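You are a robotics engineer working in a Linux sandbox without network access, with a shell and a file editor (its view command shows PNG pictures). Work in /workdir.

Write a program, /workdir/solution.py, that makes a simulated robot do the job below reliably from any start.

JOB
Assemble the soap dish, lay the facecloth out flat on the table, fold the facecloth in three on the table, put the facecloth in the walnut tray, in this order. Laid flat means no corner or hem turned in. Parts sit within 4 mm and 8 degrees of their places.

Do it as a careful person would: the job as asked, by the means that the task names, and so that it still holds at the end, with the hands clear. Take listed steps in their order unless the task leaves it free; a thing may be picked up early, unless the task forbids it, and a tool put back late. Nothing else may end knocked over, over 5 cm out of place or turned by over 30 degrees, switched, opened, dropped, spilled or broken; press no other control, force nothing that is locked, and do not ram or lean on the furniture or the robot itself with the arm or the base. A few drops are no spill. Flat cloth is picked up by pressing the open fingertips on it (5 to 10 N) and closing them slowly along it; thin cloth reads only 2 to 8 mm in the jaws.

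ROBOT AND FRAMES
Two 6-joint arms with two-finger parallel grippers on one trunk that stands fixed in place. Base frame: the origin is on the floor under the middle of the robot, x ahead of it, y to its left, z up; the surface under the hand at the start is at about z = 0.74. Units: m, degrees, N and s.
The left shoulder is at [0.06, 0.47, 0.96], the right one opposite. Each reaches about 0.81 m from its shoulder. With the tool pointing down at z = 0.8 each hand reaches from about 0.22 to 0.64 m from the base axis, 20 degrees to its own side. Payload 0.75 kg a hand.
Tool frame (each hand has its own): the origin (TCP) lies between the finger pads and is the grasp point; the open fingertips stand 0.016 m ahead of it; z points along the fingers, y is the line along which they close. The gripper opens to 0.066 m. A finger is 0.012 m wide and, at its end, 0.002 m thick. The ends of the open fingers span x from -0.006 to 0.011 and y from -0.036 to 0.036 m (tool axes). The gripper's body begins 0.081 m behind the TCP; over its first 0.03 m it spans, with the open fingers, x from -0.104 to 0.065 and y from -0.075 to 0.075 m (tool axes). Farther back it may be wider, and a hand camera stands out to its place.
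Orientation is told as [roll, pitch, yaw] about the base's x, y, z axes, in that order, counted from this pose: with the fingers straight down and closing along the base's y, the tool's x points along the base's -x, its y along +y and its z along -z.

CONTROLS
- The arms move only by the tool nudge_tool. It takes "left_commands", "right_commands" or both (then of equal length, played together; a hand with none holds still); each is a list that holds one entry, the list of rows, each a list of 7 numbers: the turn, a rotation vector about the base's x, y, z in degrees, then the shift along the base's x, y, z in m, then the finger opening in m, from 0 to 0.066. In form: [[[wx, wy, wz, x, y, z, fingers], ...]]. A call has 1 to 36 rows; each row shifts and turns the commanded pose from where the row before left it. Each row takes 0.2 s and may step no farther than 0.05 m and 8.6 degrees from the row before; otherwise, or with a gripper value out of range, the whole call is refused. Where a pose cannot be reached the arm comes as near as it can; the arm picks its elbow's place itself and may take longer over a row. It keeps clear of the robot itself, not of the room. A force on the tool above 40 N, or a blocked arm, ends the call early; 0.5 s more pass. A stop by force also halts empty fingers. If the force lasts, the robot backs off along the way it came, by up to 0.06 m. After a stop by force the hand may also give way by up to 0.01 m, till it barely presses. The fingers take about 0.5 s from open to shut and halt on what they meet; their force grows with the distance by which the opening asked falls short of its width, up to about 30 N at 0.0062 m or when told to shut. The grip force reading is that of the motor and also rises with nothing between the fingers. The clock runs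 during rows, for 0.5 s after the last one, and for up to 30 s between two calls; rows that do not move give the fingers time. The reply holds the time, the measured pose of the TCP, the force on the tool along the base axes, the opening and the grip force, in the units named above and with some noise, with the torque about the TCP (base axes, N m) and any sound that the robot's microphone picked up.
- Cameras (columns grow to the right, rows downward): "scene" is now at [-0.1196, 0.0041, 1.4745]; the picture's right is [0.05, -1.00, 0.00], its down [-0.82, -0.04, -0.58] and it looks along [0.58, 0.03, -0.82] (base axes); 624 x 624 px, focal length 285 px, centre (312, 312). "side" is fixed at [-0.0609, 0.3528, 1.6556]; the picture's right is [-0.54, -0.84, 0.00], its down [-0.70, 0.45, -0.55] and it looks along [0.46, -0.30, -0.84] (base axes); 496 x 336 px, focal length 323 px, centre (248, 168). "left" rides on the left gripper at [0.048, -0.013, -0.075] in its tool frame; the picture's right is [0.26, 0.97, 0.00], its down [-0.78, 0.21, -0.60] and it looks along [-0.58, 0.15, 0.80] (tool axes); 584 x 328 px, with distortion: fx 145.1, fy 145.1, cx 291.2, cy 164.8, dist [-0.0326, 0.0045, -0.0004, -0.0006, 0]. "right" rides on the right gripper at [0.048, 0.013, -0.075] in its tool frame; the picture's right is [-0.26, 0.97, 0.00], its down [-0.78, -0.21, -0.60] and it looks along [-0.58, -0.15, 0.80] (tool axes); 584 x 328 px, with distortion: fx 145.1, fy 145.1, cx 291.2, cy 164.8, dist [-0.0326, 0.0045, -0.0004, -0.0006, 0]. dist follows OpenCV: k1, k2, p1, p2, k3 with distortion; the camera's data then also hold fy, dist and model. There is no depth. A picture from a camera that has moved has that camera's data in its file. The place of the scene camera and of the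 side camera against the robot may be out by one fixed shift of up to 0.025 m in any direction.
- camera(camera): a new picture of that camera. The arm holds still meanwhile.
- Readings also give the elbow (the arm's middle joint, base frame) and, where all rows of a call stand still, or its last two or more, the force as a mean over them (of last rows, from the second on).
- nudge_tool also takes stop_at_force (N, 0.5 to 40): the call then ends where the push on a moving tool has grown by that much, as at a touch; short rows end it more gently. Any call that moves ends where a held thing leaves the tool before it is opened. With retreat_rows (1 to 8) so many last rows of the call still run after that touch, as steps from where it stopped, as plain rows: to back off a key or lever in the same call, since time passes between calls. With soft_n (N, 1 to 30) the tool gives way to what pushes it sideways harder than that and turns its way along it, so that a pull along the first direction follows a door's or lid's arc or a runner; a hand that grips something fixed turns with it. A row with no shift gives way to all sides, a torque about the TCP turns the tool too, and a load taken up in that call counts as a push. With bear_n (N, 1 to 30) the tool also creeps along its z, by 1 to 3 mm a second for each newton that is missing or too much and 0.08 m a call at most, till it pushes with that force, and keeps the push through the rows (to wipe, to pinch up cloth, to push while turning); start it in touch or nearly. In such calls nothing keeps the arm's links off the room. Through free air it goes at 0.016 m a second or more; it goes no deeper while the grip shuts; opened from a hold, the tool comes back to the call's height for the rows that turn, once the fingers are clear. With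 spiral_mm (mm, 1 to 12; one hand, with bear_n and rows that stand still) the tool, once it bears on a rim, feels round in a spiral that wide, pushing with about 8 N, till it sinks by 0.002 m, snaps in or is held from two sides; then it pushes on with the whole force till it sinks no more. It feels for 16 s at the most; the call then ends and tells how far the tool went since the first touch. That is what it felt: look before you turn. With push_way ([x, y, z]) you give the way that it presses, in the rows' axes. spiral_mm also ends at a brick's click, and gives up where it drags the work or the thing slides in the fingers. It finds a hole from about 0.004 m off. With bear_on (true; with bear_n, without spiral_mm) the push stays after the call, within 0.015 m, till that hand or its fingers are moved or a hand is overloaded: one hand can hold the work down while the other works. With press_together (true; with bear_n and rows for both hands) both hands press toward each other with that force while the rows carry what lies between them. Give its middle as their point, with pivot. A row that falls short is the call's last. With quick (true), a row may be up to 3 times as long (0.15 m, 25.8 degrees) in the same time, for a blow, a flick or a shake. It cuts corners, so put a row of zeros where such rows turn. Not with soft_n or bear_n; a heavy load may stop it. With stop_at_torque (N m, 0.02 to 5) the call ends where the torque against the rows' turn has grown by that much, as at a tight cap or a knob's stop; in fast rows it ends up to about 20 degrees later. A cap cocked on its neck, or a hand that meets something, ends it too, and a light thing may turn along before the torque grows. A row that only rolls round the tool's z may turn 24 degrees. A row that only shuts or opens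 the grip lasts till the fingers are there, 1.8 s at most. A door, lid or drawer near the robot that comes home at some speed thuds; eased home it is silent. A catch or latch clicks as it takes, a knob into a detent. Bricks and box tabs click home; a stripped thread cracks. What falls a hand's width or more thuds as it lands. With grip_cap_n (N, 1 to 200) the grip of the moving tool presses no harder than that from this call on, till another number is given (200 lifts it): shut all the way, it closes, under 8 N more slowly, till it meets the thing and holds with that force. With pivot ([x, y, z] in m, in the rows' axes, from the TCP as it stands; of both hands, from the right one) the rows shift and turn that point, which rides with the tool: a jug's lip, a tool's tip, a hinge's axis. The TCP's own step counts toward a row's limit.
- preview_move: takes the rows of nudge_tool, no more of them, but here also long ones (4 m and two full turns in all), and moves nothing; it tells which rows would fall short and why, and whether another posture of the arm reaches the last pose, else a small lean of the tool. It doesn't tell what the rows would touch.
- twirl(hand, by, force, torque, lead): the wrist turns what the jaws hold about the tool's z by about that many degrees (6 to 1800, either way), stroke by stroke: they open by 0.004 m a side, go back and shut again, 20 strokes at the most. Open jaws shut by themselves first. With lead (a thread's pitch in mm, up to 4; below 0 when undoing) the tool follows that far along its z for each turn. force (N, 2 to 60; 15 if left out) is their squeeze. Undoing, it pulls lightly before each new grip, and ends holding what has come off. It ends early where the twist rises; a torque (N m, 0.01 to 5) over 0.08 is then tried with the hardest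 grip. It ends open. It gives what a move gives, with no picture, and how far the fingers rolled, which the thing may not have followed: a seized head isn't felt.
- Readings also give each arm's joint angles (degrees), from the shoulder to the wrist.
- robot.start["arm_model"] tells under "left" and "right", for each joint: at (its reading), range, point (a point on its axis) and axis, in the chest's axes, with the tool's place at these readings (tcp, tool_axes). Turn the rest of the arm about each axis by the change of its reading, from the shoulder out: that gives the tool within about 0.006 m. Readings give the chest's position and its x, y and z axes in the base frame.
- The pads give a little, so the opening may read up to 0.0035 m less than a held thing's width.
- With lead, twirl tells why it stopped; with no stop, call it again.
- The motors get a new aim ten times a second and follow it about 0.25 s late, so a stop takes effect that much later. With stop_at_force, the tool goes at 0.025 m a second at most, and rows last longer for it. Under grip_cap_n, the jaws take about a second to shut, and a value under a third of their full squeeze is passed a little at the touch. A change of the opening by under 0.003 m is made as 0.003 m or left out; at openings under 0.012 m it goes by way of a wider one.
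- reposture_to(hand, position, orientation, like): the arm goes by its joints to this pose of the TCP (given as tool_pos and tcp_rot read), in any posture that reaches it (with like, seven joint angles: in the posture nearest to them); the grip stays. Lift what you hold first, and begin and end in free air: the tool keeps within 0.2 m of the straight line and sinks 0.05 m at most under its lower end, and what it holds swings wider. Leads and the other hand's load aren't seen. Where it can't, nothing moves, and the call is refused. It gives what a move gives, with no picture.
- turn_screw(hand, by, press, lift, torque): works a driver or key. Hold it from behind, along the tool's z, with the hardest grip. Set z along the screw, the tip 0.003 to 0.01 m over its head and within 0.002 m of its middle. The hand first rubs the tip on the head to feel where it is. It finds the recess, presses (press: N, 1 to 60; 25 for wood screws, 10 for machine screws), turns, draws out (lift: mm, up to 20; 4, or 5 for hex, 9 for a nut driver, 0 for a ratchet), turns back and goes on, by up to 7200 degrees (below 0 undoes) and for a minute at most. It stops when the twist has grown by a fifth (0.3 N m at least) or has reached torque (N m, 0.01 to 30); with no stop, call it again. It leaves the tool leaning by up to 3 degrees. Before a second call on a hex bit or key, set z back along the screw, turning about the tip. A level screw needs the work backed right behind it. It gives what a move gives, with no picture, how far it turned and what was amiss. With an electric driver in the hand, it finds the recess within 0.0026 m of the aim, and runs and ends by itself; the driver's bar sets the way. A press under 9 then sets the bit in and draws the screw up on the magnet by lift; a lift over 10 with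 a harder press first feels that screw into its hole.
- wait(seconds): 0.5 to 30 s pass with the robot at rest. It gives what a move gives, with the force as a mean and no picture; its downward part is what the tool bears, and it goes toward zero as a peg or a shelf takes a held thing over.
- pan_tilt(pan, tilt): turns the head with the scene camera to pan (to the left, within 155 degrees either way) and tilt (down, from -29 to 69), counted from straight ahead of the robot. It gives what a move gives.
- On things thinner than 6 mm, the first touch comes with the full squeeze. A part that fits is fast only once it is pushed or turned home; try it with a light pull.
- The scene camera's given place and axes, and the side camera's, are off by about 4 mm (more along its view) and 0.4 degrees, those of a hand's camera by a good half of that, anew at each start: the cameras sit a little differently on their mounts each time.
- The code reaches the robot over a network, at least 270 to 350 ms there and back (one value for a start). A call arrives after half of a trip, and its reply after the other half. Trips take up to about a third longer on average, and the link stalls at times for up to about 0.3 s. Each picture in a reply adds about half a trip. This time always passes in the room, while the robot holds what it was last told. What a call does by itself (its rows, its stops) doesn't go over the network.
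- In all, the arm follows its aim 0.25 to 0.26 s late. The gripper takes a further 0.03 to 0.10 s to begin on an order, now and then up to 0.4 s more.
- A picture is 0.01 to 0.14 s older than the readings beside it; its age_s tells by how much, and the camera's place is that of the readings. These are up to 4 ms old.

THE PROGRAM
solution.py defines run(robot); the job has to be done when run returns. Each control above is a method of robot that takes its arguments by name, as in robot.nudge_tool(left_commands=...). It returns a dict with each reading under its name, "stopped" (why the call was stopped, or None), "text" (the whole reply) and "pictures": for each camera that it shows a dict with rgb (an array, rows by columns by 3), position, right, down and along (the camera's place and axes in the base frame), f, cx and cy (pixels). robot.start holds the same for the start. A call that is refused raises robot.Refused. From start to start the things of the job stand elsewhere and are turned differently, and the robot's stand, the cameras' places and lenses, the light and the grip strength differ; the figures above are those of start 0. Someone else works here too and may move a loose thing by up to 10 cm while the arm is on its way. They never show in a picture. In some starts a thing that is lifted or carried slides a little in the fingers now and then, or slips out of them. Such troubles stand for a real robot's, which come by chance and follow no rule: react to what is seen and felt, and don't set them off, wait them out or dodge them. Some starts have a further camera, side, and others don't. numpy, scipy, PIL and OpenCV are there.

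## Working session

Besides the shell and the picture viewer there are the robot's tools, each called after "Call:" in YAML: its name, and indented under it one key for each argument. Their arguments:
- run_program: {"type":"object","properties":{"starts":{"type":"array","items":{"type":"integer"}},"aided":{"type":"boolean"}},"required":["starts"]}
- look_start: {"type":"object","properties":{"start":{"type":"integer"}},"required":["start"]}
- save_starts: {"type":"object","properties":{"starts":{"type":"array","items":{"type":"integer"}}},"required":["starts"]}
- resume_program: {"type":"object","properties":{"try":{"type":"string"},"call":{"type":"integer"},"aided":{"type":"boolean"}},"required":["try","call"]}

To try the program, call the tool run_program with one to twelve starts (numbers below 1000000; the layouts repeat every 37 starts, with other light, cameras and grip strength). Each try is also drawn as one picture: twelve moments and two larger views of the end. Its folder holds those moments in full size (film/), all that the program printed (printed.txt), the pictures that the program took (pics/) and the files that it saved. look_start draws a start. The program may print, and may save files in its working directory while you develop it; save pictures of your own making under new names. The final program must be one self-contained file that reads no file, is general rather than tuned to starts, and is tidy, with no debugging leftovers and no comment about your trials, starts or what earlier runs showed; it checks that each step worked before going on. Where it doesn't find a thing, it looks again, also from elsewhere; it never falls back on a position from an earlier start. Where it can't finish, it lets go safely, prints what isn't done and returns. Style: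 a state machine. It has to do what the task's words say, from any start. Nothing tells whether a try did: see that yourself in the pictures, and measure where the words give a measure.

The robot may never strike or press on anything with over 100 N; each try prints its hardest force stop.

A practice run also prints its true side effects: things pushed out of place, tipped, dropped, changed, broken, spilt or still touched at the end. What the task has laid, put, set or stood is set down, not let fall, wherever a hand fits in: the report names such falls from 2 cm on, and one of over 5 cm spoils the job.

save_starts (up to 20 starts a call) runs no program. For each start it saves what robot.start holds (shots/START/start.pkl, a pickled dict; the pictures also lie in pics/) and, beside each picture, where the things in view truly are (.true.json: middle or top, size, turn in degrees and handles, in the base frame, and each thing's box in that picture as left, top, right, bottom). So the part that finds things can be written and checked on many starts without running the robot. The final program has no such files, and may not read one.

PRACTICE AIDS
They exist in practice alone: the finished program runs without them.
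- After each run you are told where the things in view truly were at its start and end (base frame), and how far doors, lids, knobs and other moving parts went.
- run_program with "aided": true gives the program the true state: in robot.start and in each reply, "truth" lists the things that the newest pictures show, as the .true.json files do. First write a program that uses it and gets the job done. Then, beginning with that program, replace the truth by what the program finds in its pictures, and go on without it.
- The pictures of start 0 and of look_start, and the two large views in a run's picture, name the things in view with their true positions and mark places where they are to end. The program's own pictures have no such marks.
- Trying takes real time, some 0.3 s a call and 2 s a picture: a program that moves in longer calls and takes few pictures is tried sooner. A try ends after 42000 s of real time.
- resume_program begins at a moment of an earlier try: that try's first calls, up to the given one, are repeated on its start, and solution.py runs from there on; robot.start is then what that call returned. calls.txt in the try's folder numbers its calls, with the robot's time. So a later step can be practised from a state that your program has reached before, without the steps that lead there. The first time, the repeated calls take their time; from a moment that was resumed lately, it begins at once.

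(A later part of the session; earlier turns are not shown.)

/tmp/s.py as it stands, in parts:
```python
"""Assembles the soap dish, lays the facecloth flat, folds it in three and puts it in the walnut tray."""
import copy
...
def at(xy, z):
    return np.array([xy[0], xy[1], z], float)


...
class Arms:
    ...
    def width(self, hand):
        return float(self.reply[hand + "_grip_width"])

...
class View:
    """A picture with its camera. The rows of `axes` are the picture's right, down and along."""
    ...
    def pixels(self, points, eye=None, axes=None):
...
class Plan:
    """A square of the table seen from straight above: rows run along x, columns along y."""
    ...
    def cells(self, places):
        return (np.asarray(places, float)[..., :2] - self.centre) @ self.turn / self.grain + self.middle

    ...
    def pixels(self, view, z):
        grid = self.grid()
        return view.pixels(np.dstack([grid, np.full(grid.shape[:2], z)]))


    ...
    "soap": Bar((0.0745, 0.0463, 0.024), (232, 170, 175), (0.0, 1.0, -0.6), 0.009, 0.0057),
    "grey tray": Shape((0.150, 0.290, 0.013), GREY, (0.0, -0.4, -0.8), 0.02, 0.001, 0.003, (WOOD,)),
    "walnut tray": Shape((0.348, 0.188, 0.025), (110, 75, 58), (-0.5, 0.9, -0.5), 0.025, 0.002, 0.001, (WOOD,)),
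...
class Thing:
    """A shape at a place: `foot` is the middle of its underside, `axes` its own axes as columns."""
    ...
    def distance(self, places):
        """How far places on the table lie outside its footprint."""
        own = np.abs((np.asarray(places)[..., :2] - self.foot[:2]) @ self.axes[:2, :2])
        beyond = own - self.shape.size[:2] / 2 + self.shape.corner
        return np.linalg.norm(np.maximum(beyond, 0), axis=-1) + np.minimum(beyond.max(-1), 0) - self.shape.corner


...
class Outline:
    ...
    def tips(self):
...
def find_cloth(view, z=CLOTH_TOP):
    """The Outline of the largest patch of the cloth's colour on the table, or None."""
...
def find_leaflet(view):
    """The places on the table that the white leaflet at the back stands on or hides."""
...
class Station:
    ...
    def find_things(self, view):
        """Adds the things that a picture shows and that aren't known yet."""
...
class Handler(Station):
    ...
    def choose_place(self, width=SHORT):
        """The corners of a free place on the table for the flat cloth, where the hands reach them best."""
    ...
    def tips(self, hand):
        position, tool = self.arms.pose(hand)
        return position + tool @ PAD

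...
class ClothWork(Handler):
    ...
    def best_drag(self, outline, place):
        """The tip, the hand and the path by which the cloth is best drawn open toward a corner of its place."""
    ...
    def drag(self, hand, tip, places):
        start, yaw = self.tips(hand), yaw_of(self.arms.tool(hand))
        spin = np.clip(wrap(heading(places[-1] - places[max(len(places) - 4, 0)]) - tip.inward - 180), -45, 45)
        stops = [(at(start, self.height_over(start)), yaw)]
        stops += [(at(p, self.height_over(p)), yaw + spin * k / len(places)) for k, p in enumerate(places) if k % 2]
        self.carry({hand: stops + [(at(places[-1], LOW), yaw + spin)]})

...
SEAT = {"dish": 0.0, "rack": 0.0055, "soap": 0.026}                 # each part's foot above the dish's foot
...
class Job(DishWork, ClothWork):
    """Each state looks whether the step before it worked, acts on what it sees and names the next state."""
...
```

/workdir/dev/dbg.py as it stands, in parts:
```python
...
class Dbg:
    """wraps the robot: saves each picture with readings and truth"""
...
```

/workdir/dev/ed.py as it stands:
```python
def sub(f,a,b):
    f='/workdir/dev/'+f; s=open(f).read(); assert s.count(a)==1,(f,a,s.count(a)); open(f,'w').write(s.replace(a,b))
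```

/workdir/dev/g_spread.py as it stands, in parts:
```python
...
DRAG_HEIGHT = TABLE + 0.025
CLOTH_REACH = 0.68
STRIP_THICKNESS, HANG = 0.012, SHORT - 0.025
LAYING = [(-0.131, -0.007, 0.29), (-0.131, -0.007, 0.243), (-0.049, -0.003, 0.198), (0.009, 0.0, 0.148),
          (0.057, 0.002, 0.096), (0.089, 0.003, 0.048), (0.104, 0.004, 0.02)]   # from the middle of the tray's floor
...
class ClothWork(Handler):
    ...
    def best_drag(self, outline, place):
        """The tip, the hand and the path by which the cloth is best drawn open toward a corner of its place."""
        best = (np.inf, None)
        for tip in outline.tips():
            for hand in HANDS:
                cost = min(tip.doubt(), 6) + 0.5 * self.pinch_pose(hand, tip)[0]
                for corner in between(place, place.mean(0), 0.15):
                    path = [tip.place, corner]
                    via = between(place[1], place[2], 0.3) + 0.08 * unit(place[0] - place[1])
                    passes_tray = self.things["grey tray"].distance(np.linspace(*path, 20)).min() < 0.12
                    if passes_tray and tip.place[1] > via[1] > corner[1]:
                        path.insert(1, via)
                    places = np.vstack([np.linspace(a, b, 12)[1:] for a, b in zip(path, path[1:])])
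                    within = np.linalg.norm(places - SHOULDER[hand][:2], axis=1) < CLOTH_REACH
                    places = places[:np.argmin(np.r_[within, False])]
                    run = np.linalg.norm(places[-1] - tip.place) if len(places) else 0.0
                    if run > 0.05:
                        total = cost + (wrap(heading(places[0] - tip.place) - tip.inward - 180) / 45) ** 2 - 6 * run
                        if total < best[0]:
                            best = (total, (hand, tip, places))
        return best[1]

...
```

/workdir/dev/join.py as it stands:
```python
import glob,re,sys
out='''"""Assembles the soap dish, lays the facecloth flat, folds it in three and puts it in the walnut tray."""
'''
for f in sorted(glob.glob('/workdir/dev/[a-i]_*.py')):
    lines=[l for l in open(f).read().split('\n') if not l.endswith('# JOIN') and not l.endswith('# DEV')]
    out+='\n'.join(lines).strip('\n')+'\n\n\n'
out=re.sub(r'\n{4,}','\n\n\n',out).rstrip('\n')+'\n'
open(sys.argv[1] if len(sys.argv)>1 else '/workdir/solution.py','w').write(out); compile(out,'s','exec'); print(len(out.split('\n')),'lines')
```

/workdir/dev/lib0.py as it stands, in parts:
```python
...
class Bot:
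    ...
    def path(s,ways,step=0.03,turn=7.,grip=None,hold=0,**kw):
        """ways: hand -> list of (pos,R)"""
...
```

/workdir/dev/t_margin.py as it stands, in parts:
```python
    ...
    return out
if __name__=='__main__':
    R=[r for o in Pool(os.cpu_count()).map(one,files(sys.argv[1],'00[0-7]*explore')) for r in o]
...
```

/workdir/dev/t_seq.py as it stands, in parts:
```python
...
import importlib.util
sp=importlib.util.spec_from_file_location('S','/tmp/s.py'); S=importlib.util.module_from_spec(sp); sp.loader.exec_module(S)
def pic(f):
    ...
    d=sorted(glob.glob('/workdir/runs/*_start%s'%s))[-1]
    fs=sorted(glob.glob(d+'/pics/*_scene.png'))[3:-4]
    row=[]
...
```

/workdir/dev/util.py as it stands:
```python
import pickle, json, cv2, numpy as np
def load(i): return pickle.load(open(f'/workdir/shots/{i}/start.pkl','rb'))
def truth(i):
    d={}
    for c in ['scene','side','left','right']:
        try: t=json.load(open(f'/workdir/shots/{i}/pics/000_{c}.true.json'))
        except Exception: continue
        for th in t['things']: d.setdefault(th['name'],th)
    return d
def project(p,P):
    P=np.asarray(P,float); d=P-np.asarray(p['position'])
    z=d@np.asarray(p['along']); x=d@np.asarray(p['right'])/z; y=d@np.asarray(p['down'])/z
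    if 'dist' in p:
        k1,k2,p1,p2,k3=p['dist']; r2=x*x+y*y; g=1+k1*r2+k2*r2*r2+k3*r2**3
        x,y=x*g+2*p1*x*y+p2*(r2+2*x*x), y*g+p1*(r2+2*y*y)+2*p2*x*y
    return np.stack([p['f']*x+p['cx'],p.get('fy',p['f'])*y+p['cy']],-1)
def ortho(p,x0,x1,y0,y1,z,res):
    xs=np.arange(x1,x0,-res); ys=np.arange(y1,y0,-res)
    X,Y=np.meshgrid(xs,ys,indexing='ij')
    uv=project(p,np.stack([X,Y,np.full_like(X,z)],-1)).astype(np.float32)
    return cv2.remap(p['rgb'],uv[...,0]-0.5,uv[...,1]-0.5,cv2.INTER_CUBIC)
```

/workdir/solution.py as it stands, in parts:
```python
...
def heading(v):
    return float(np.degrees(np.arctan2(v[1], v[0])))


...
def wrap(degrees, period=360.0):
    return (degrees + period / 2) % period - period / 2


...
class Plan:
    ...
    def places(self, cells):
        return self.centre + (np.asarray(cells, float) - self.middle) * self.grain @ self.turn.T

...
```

View /workdir/view/s.png

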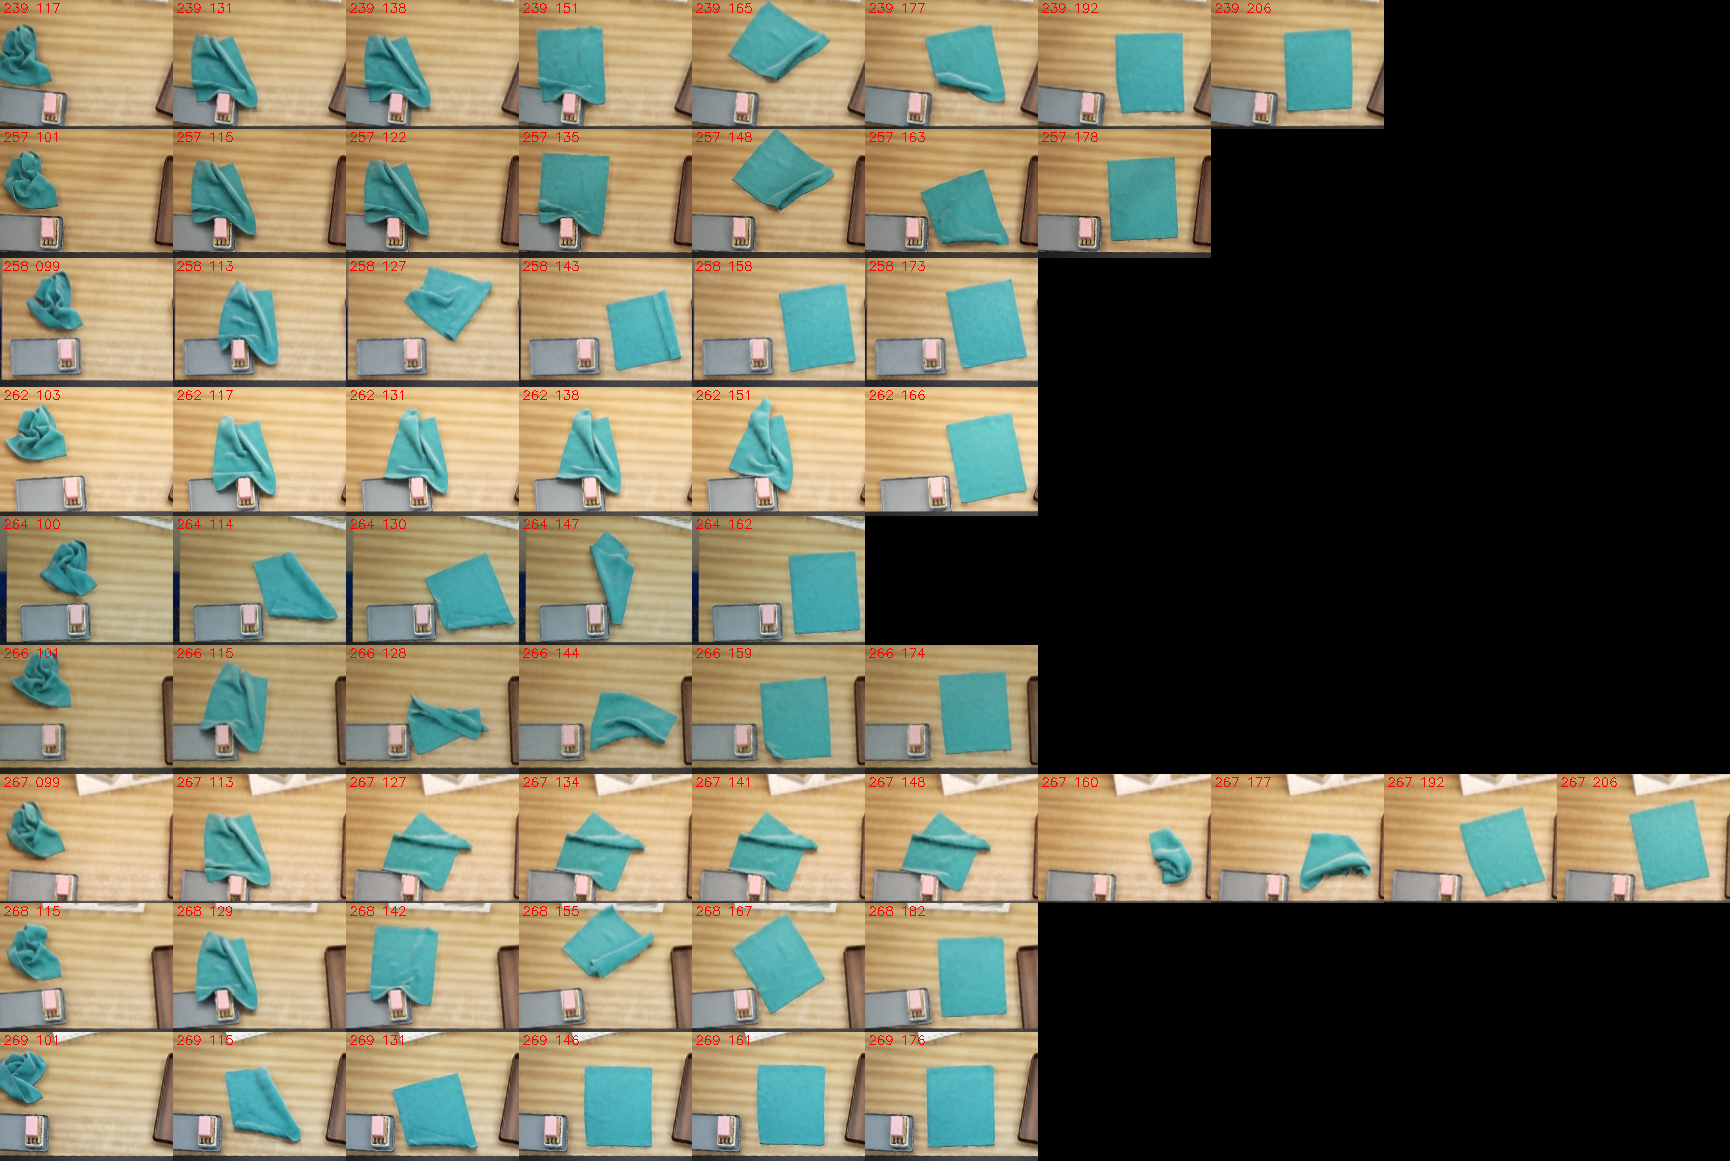

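```bash
cd /workdir; cat > dev/t_first.py <<'EOF'
import sys,glob,json,cv2,numpy as np,pickle,os
import importlib.util
sp=importlib.util.spec_from_file_location('S',sys.argv[2] if len(sys.argv)>2 else '/tmp/s.py'); S=importlib.util.module_from_spec(sp); sp.loader.exec_module(S)
def view(f):
    p=json.load(open(f[:-4]+'.json')); p['rgb']=cv2.imread(f)[:,:,::-1].copy(); v=S.View(p); v.camera='scene'; return v
def job_of(d):
    fs=sorted(glob.glob(d+'/pics/*_scene.png'))
    job=S.Job.__new__(S.Job); job.things={}
    c='/tmp/things_%s.pkl'%d.split('/')[-1]
    if not os.path.exists(c):
        job.find_things(view(fs[1])); pickle.dump({n:(t.foot,t.axes) for n,t in job.things.items()},open(c,'wb'))
    job.things={n:S.Thing(n,*t) for n,t in pickle.load(open(c,'rb')).items()}
    if not {'dish','grey tray','walnut tray'}<=set(job.things): print(d,'things',list(job.things)); return None,fs
    dish=job.things['dish']
    for n in ('rack','soap'): job.things[n]=S.Thing(n,S.at(dish.foot,dish.foot[2]+S.SEAT[n]),dish.axes)
    return job,fs
if __name__=='__main__':
  ims=[]
  for d in sorted(glob.glob('/workdir/runs/%s_*'%sys.argv[1])):
    job,fs=job_of(d)
    if job is None: continue
    v1,v2=view(fs[3]),view(fs[4]); job.leaflet=S.find_leaflet(v1); dish=job.things['dish']
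    o=S.find_cloth(v1); place=job.choose_place(); drag=job.best_drag(o,place)
    plan=S.Plan((0.48,0.1),0.36,0.0029)
    im=cv2.remap(v2.rgb,*np.moveaxis(np.float32(plan.pixels(v2,0.745)),-1,0),cv2.INTER_LINEAR)
    im=np.uint8(np.clip(im,0,255)).copy()
    px=lambda p:np.int32(np.round(plan.cells(p)[...,::-1]))
    cv2.polylines(im,[px(o.points)],True,(0,0,255),1); cv2.polylines(im,[px(place)],True,(255,255,255),1)
    t=''
    if drag:
        cv2.polylines(im,[px(np.vstack([drag[1].place,drag[2]]))],False,(255,0,0),2); t=drag[0][0]+' %d'%(1000*dish.distance(drag[2]).min())
    im=im[::-1,::-1][30:-30].copy()
    cv2.putText(im,d[-3:]+' '+t,(3,12),0,0.45,(255,0,0),1); ims.append(im)
  while len(ims)%6: ims.append(0*ims[0])
  cv2.imwrite('/workdir/view/s.png',np.vstack([np.hstack(ims[i:i+6]) for i in range(0,len(ims),6)])[:,:,::-1])
EOF
time python3 dev/t_first.py '06[012]'
```

```text
real	5m19.366s
user	5m25.725s
sys	0m1.945s
```

View /workdir/view/s.png

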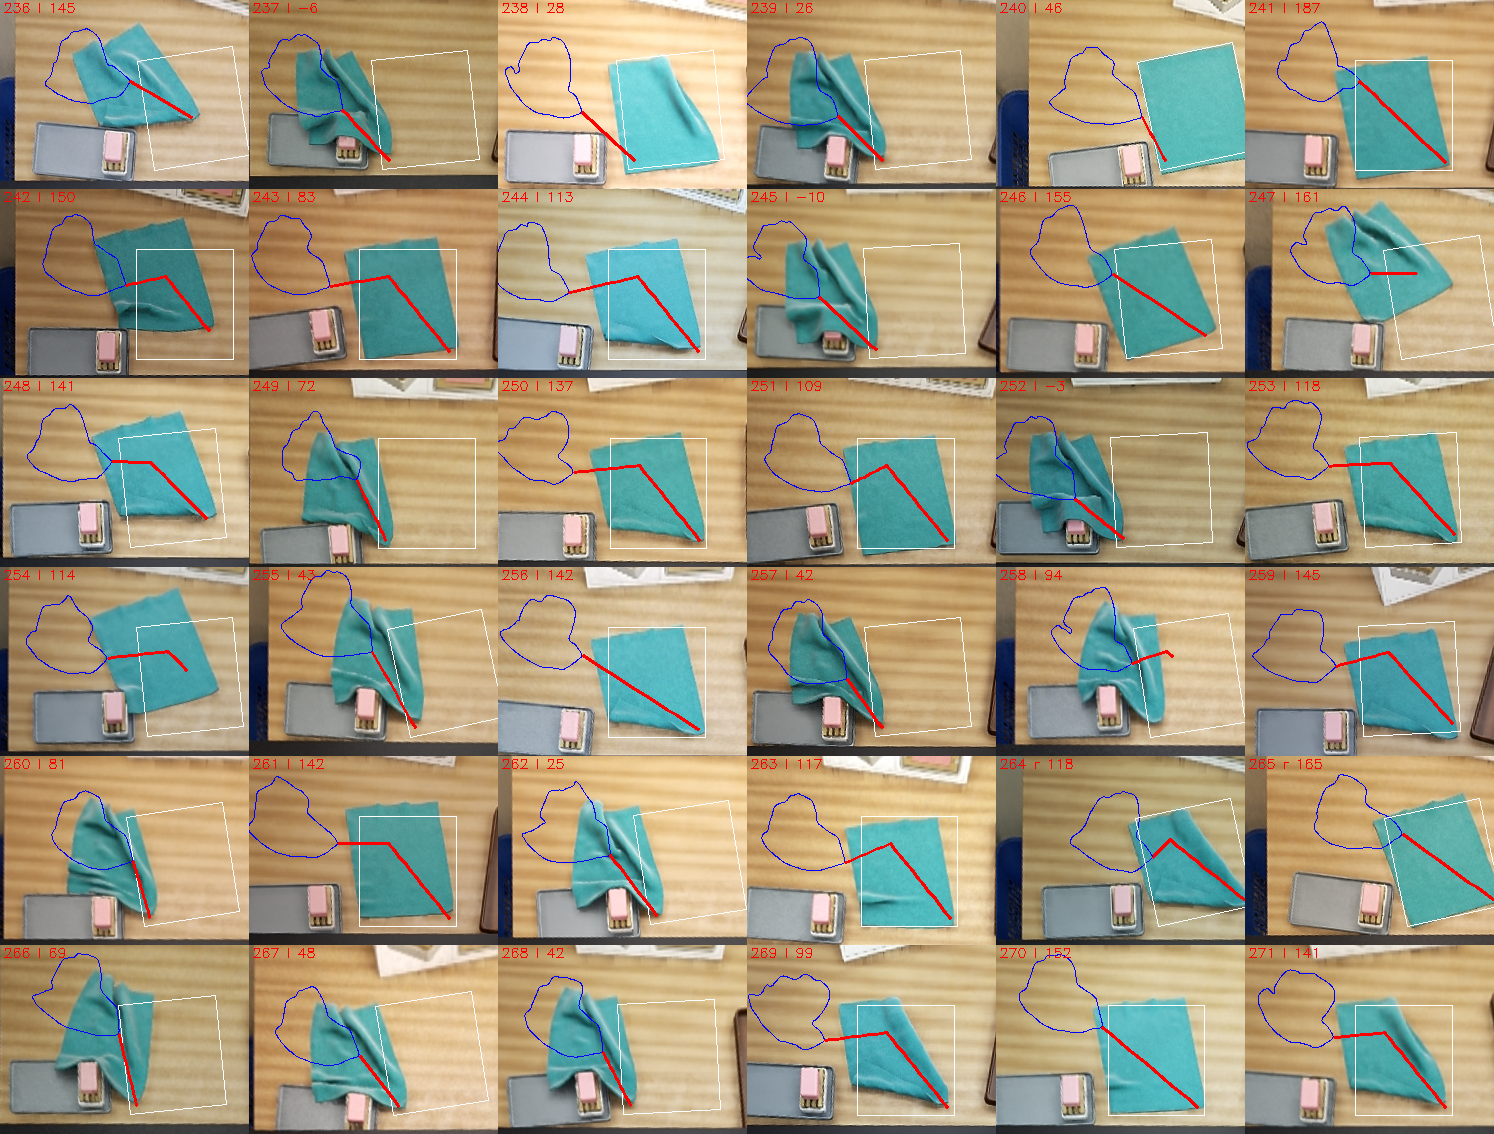

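```bash
cd /workdir; cp solution.py dev/v36.py.txt; grep -n "total = cost" -B3 -A4 dev/g_spread.py; python3 - <<'EOF'
import sys; sys.path.insert(0,'/workdir/dev')
from ed import sub
sub('g_spread.py','''                        total = cost + (wrap(heading(places[0] - tip.place) - tip.inward - 180) / 45) ** 2 - 6 * run
''','''                        total = cost + (wrap(heading(places[0] - tip.place) - tip.inward - 180) / 45) ** 2 - 6 * run
                        total += 100 * np.maximum(DISH_BERTH - self.things["dish"].distance(places), 0).mean()
''')
sub('g_spread.py','''CLOTH_REACH = 0.68
''','''CLOTH_REACH = 0.68
DISH_BERTH = 0.12               # how far a dragged corner keeps from the dish, so that the cloth clears the soap
''')
EOF
python3 dev/join.py /tmp/n.py; time python3 dev/t_first.py '06[012]' /tmp/n.py
```

```text
69-                    places = places[:np.argmin(np.r_[within, False])]
70-                    run = np.linalg.norm(places[-1] - tip.place) if len(places) else 0.0
71-                    if run > 0.05:
72:                        total = cost + (wrap(heading(places[0] - tip.place) - tip.inward - 180) / 45) ** 2 - 6 * run
73-                        if total < best[0]:
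74-                            best = (total, (hand, tip, places))
75-        return best[1]
76-
1731 lines
real	0m47.110s
user	0m50.870s
sys	0m0.140s
```

View /workdir/view/s.png

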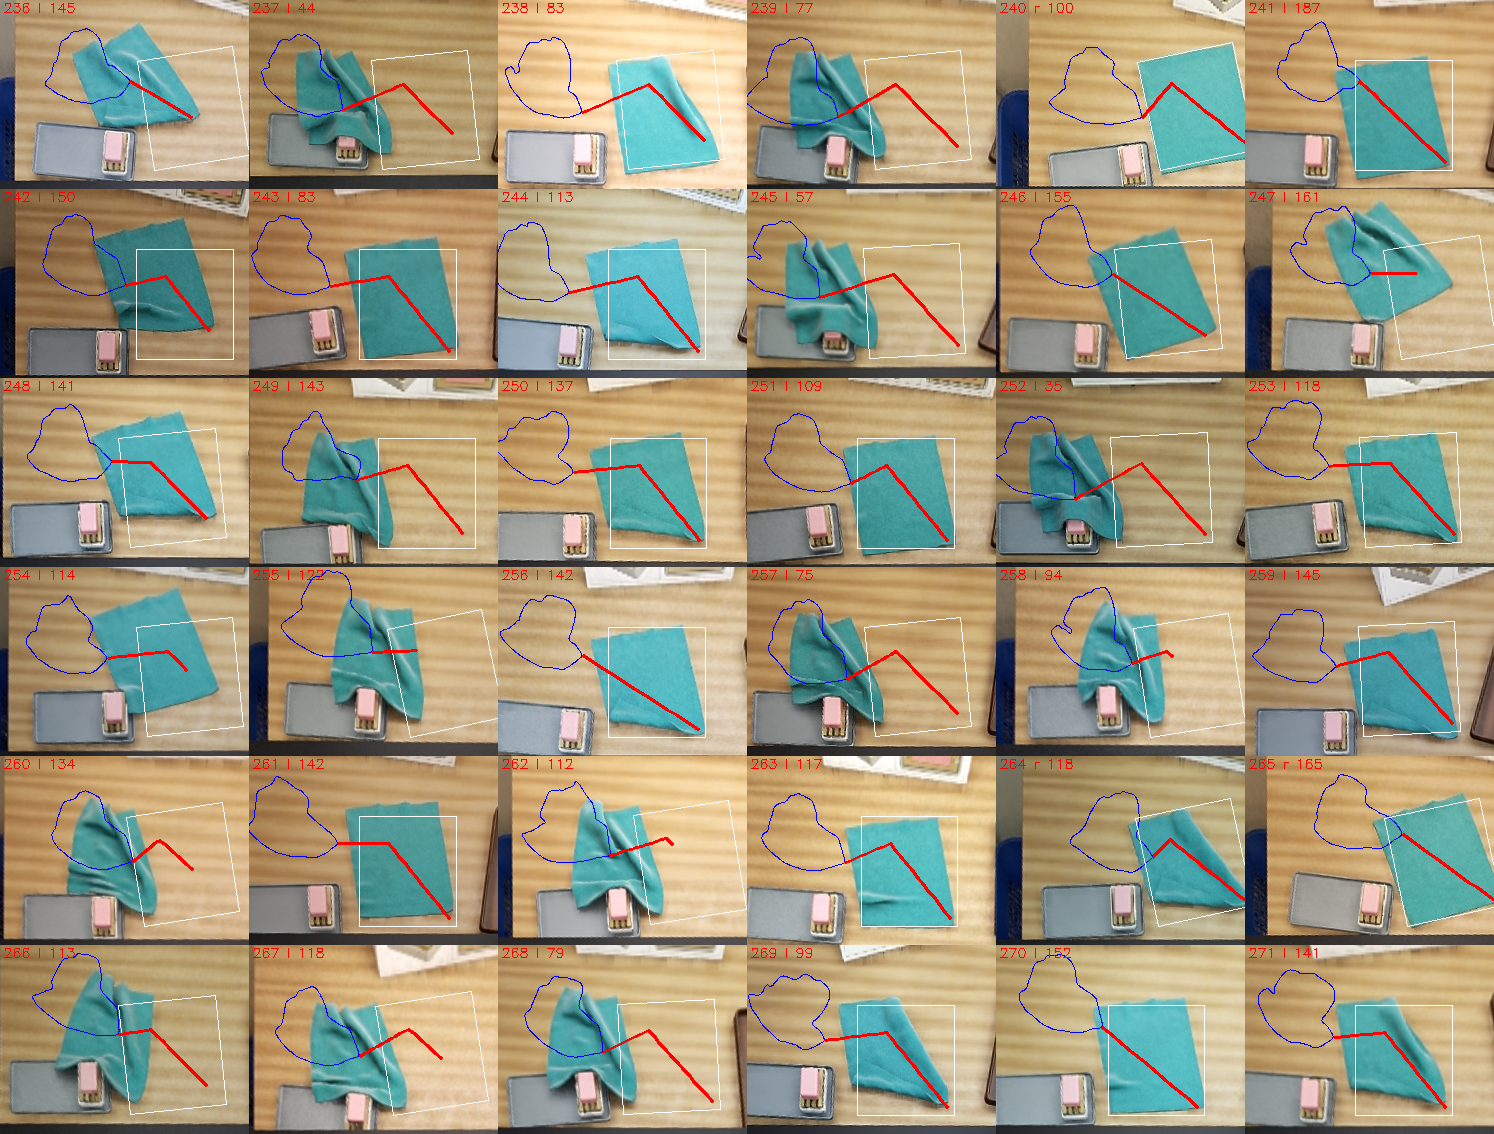

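```bash
cd /workdir; cat > dev/t_asm.py <<'EOF'
import sys,glob,cv2,numpy as np
rows=[]; N=14
for s in sys.argv[1].split(','):
    d=sorted(glob.glob('/workdir/runs/*_start%s'%s))[-1]
    sc=[f.split('/')[-1] for f in sorted(glob.glob(d+'/pics/*_scene.png'))]
    fs=[f for f in sorted(glob.glob(d+'/pics/*_left.png')) if sc[2]<f.split('/')[-1]<sc[3]]
    ims=[]
    for f in fs:
        im=cv2.resize(cv2.imread(f)[30:260,177:407],(118,118),interpolation=cv2.INTER_AREA)
        cv2.putText(im,s+' '+f.split('/')[-1][:3],(2,10),0,0.38,(0,0,255),1); ims.append(im)
    while len(ims)%N: ims.append(0*ims[0])
    rows+=[np.hstack(ims[i:i+N]) for i in range(0,len(ims),N)]
cv2.imwrite('/workdir/view/s.png',np.vstack(rows))
EOF
python3 dev/t_asm.py 256,270,245,239,240
```

```text
(no output)
```

View /workdir/view/s.png

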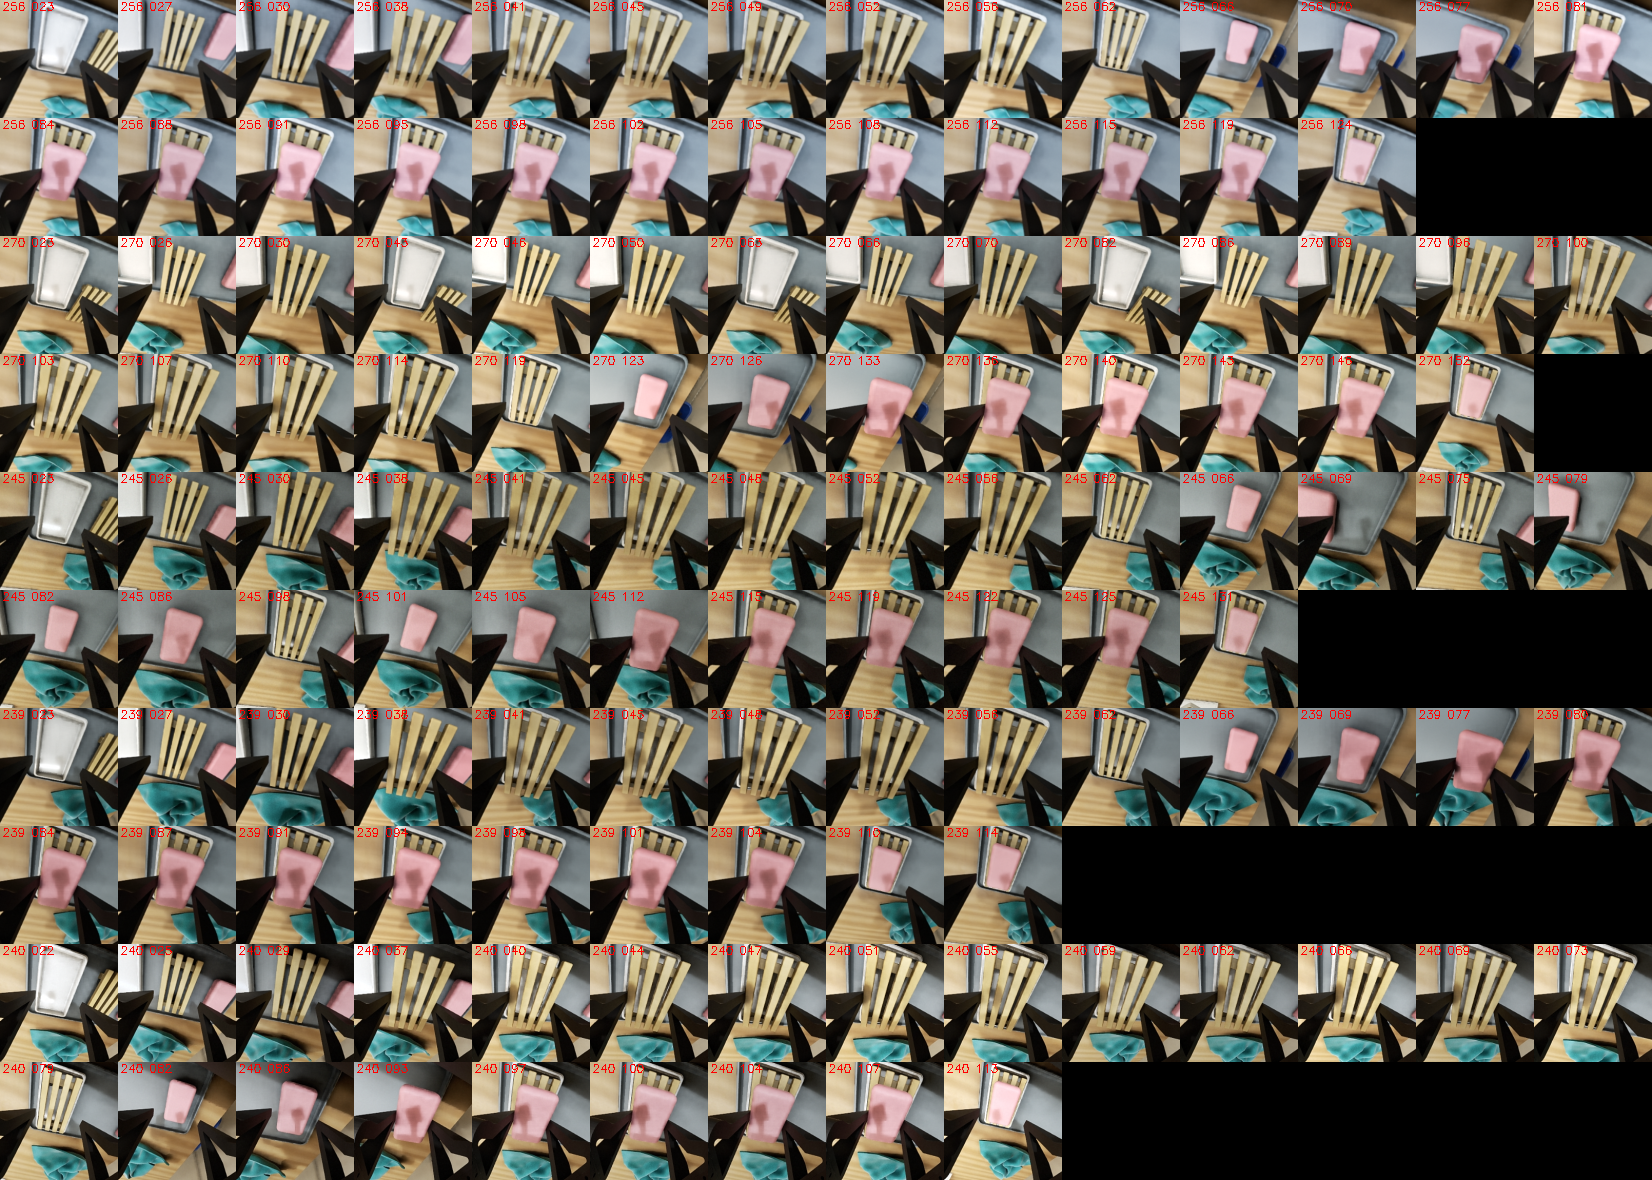

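```bash
cd /workdir; cat dev/x_full.py; cat dev/exp.py; grep -n "# DEV" dev/h_dish.py | cut -c1-260; sed -n 17,50p runs/062_start270/calls.txt | tr '\n' ';'
```

```text
import sys; sys.path.insert(0,'/workdir/dev')
from exp import *
@quiet
def run(robot):
    d=Dbg(robot); s=DevJob(d)
    d.extra=lambda:dict(mounts=s.eyes.mounts,given=s.eyes.given_mounts,offsets=s.arms.offsets,things=dict(s.things),friction=s.arms.friction)
    s.run()
import sys,os,time; sys.path.insert(0,'/workdir/dev')
from i_job import *
from dbg import *
from util import load
def start_no(): return int(os.getcwd().split('start')[-1].split('_')[0])
def begin(robot,cls=Station,fresh=False):
    """station with calibration, from the cache where there is one"""
    d=Dbg(robot); n=start_no(); f='/workdir/cal/%d.pkl'%n
    if os.path.exists(f) and not fresh:
        c=pickle.load(open(f,'rb'))
        real=d.start
        d.start=dict(real); d.start['pictures']=c['pictures']
        s=cls(d); s.arms.offsets=c['offsets']; s.arms.friction=c['friction']; s.eyes.mounts=c['mounts']; s.eyes.given_mounts=c['given']; s.things=c['things']
    else:
        s=cls(d); print('survey',Station.survey(s) or Station.survey(s),list(s.things))
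        pickle.dump(dict(pictures={k:robot.start['pictures'][k] for k in MOUNT_SPREAD},offsets=s.arms.offsets,friction=s.arms.friction,mounts=s.eyes.mounts,given=s.eyes.given_mounts,things=s.things),open(f,'wb'))
    d.extra=lambda:dict(mounts=s.eyes.mounts,given=s.eyes.given_mounts,offsets=s.arms.offsets,things=dict(s.things))
    return d,s
def view_of(p):
    """calibrated view from a saved picture"""
    class A: offsets=p['offsets']
    e=Eyes.__new__(Eyes); e.arms=A; e.mounts=p['mounts']; e.given_mounts=p['given']
    return e.view(p['cam'],p)
import contextlib, traceback
SUMMARY=[]
def note(*a):
    print(*a); SUMMARY.append(' '.join(map(str,a)))
def quiet(f):
    def run(robot):
        with open('log.txt','w') as fh, contextlib.redirect_stdout(fh):
            try: f(robot)
            except Exception: note(traceback.format_exc()[-900:])
        print(*SUMMARY,sep='\n')
    return run

NAMES=dict(dish='china soap dish',rack='bamboo soap rack',soap='pink rose soap')
class DevJob(Job):
    def run(self,state='explore'):
        d=self.arms.robot
        while state!='finished':
            self.visits[state]+=1
            if self.visits[state]>self.MOST_VISITS[state]: raise GiveUp(state)
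            d.tag=state; self.info=''; print('==',state,'pic',d.n,'call',d.calls,'t',self.arms.reply['t'])
            n=d.n; self.acts=''; nxt=getattr(self,state)()
            note('%s p%d c%d %s%s'%(state,n,d.calls,self.info,self.acts)); state=nxt
    def look_at_cloth(self,z=CLOTH_TOP):
        o=super().look_at_cloth(z); d=self.arms.robot; c=d.truth.get('facecloth',{})
        if o is not None:
            r=o.rectangle(0); _,l,w=o.strip()
            self.info='open %s a%.2f '%(c.get('lies_open'),o.area/.0896)+(str((sides(r)*1000).round().astype(int))+' d%.1f'%max(t.doubt() for t in r) if r and o.area>.04 else 'box %.3f %.3f fill %.2f'%(l,w,o.area/l/w))
            if d.tag=='check': self.info+=' in %.3f'%self.things['walnut tray'].distance(o.points).max()
            print('  ',self.info,c.get('own_corners'))
        return o
    def spread(self,p): self.acts+=' spread'; return super().spread(p)
    def drag(self,h,*a): self.acts+=' drag '+h; return super().drag(h,*a)
    def hang_out(self,h): self.acts+=' hang '+h; return super().hang_out(h)
    def grab(self,o): self.acts+=' grab'; return super().grab(o)
    def put(self,n): self.acts+=' put '+n; return super().put(n)
    def take_off_soap(self): self.acts+=' soap off'; return super().take_off_soap()
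    def pinch(self,t):
        ok=super().pinch(t)
        if not ok: self.acts+=' NOPINCH'
        return ok
    def carry(self,p,**k):
        ok=super().carry(p,**k)
        if not ok: self.acts+=' LOST'
        return ok
    def track(self,v,n):
        ok=super().track(v,n)
        if ok: self.acts+=' MOVED '+n
        return ok
def resume(robot,run,cls=None):
    """job with the knowledge that an earlier run had at its last picture before this moment"""
    import glob
    cls=cls or DevJob
    d=Dbg(robot); s=cls.__new__(cls)
    ps=[pickle.load(open(f,'rb')) for f in sorted(glob.glob('/workdir/runs/%s_start%d/p*.pkl'%(run,start_no())))]
    ps=[p for p in ps if p['reading']['t']<=robot.start['t']+1e-3] or ps[:1]; p=ps[-1]
    init=Eyes.__init__; Eyes.__init__=lambda e,arms:setattr(e,'arms',arms)
    s.__init__(d); Eyes.__init__=init
    s.eyes.mounts=p['mounts']; s.eyes.given_mounts=p['given']; s.arms.offsets=p['offsets']; s.arms.friction=p['friction']; s.things=p['things']
    d.truth=dict(p['truth'])
    d.extra=lambda:dict(mounts=s.eyes.mounts,given=s.eyes.given_mounts,offsets=s.arms.offsets,things=dict(s.things),friction=s.arms.friction)
    return d,s
54:        self.dev_bands = bands  # DEV
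63:            print("      dish round rack %s yaw %.1f quality %.2f" % ((part.foot * 1000).round(1), part.yaw, quality))  # DEV
74:        print("      %s %s yaw %.1f tilt %.1f quality %.2f" % (name, (part.foot * 1000).round(1), part.yaw, part.tilt, quality))  # DEV
105:                print("      looked for", top.name, camera, found and found.foot)  # DEV
144:        print("      off", ((self.arms.position(FITTER) - self.grip_pose(name)[0]) * 1000).round(1))  # DEV
163:            print("      lost:", self.arms.reply["stopped"], self.arms.width(FITTER))  # DEV
169:        print("      off", ((part.foot - goal.foot) * 1000).round(1), "held", (part.within(*pose).foot * 1000).round(1), "tilt %.1f q %.2f" % (part.tilt, quality))  # DEV
192:        print("      dish again", ((found.foot - dish.foot) * 1000).round(1), "%.2f of %.2f" % (share, view.in_sight(dish)))  # DEV
17 51.6 s camera;18 53.1 s nudge_tool;19 54.4 s wait;20 54.7 s camera;21 56.9 s nudge_tool;22 58.2 s wait;23 58.4 s camera;24 61.1 s nudge_tool;25 62.4 s wait;26 64.3 s nudge_tool;27 66.4 s nudge_tool;28 67.7 s wait;29 69.3 s nudge_tool;30 70.7 s nudge_tool;31 72.2 s nudge_tool;32 73.5 s wait;33 73.8 s camera;34 75.6 s nudge_tool;35 76.8 s wait;36 77.1 s camera;37 79.2 s nudge_tool;38 80.5 s wait;39 80.8 s camera;40 83.5 s nudge_tool;41 84.8 s wait;42 86.7 s nudge_tool;43 89.2 s nudge_tool;44 90.4 s wait;45 92.4 s nudge_tool;46 93.8 s nudge_tool;47 95.4 s nudge_tool;48 96.7 s wait;49 97.0 s camera;50 98.7 s nudge_tool;
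```

```bash
cd /workdir; cat dev/dbg.py | head -70; cat > solution.py <<'EOF'
import sys; sys.path.insert(0,'/workdir/dev')
from exp import *
class J(DevJob):
    def flatten(self): return 'finished'
    def grips(self,n):
        ok=super().grips(n); print('      grips',n,ok,self.arms.width('left'),'tips',(self.tips('left')*1000).round(1),self.arms.reply['left_force'],self.arms.reply['text'][:0]); return ok
@quiet
def run(robot):
    d=Dbg(robot); s=J(d)
    d.extra=lambda:dict(mounts=s.eyes.mounts,given=s.eyes.given_mounts,offsets=s.arms.offsets,things=dict(s.things),friction=s.arms.friction)
    s.run()
EOF
```

```text
import pickle, numpy as np
np.set_printoptions(precision=3,suppress=True,linewidth=200)
class Dbg:
    """wraps the robot: saves each picture with readings and truth"""
    def __init__(s,robot):
        s.robot=robot; s.n=0; s.calls=-1; s.truth={}; s.start=robot.start; s.Refused=robot.Refused; s.tag=''; s.take(robot.start); s.r=robot.start; s.extra=lambda:{}
    def take(s,r):
        s.calls+=1
        if 'left_tool_pos' in r: s.r=r
        for t in r.get('truth',[])[::-1]: s.truth[t['name']]=t
        return r
    def __getattr__(s,k):
        f=getattr(s.robot,k); return lambda **kw: s.take(f(**kw))
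    def camera(s,camera):
        r=s.take(s.robot.camera(camera=camera)); p=dict(r['pictures'][camera])
        p['reading']={k:v for k,v in s.r.items() if k not in('pictures','text','truth')}; p['truth']=dict(s.truth); p['cam']=camera; p['tag']=s.tag; p.update(s.extra())
        pickle.dump(p,open('p%03d_%s_%s.pkl'%(s.n,camera,s.tag),'wb')); s.n+=1
        return r
    def pic(s,cam,tag='',quiet=False):
        s.tag=tag; s.camera(cam); s.tag=''
        c=s.truth.get('facecloth')
        if c and not quiet: print('   pic',s.n-1,cam,tag,c['own_corners'],c['lies_open'],c['top_z'], {k:v for k,v in c.items() if k not in('own_corners','lies_open','top_z','name','corners','box','centre')})
    def corners(s): return np.array(s.truth['facecloth']['own_corners'])
    def show(s,tag,hs=('left','right')):
        r=s.r
        print('%-10s t=%.1f stop=%s'%(tag,r['t'],r['stopped']),*['| %s %s %s F%s w%s'%(h[0],r[h+'_tool_pos'],r[h+'_tcp_rot'],r[h+'_force'],r[h+'_grip_width']) for h in hs],*[l for l in r['text'].split('\n') if 'reach' in l or 'sound' in l])
```

Call:
run_program:
  starts: [270,245]
  aided: true

```text
start 270: the program ran to its end; ended at 180 s after 119 calls; force stops 0; side effects: none; picture: runs/063_start270/film.png
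truly, at the start (base frame, m): china soap dish middle [0.293, 0.243, 0.755], turned 2.0 degrees; bamboo soap rack middle [0.334, 0.325, 0.754], turned -2.0 degrees; pink rose soap middle [0.285, 0.431, 0.758], turned 2.0 degrees; facecloth middle [0.588, 0.295, 0.757], its own corners [[0.707, 0.278, 0.743], [0.597, 0.34, 0.743], [0.595, 0.371, 0.762], [0.503, 0.162, 0.743]], 36% lying open; table top [0.588, -0.129, 0.74], turned 90.0 degrees; walnut tray top [0.435, -0.374, 0.746], turned 83.0 degrees; grey soap tray middle [0.289, 0.331, 0.746], turned -88.0 degrees; walnut tray middle [0.435, -0.374, 0.753], turned -97.0 degrees
truly, at the end (base frame, m): china soap dish middle [0.293, 0.241, 0.755], turned 3.0 degrees; bamboo soap rack middle [0.292, 0.24, 0.762], turned 3.0 degrees; pink rose soap middle [0.294, 0.238, 0.785], turned 3.0 degrees; facecloth middle [0.588, 0.295, 0.757], its own corners [[0.707, 0.278, 0.743], [0.597, 0.34, 0.743], [0.595, 0.371, 0.762], [0.503, 0.162, 0.743]], 36% lying open; table top [0.588, -0.129, 0.74], turned 90.0 degrees; walnut tray top [0.435, -0.374, 0.746], turned 83.0 degrees
explore p0 c14 
assemble p8 c46  put rack
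assemble p17 c62  put soap
assemble p20 c115  put soap
assemble p36 c119 
flatten p37 c119

start 245: the program ran to its end; ended at 138 s after 79 calls; force stops 0; side effects: none; picture: runs/063_start245/film.png
truly, at the start (base frame, m): china soap dish middle [0.313, 0.199, 0.755], turned -3.0 degrees; bamboo soap rack middle [0.318, 0.299, 0.756], turned -3.0 degrees; pink rose soap middle [0.323, 0.387, 0.758], turned -3.0 degrees; facecloth middle [0.524, 0.362, 0.757], its own corners [[0.634, 0.328, 0.747], [0.544, 0.402, 0.743], [0.51, 0.496, 0.769], [0.421, 0.248, 0.744]], 37% lying open; table top [0.588, -0.128, 0.74], turned 90.0 degrees; walnut tray top [0.403, -0.355, 0.746], turned 67.0 degrees; grey soap tray middle [0.318, 0.287, 0.746], turned -93.0 degrees; walnut tray middle [0.403, -0.355, 0.753], turned -113.0 degrees
truly, at the end (base frame, m): china soap dish middle [0.313, 0.197, 0.755], turned -3.0 degrees; bamboo soap rack middle [0.313, 0.197, 0.762], turned -2.0 degrees; pink rose soap middle [0.312, 0.197, 0.785], turned -3.0 degrees; facecloth middle [0.524, 0.362, 0.757], its own corners [[0.634, 0.328, 0.747], [0.544, 0.402, 0.743], [0.51, 0.496, 0.769], [0.421, 0.248, 0.744]], 37% lying open; table top [0.588, -0.128, 0.74], turned 90.0 degrees; walnut tray top [0.403, -0.355, 0.746], turned 67.0 degrees
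explore p0 c14 
assemble p8 c46  put rack
assemble p17 c75  put soap
assemble p25 c79 
flatten p26 c79
```

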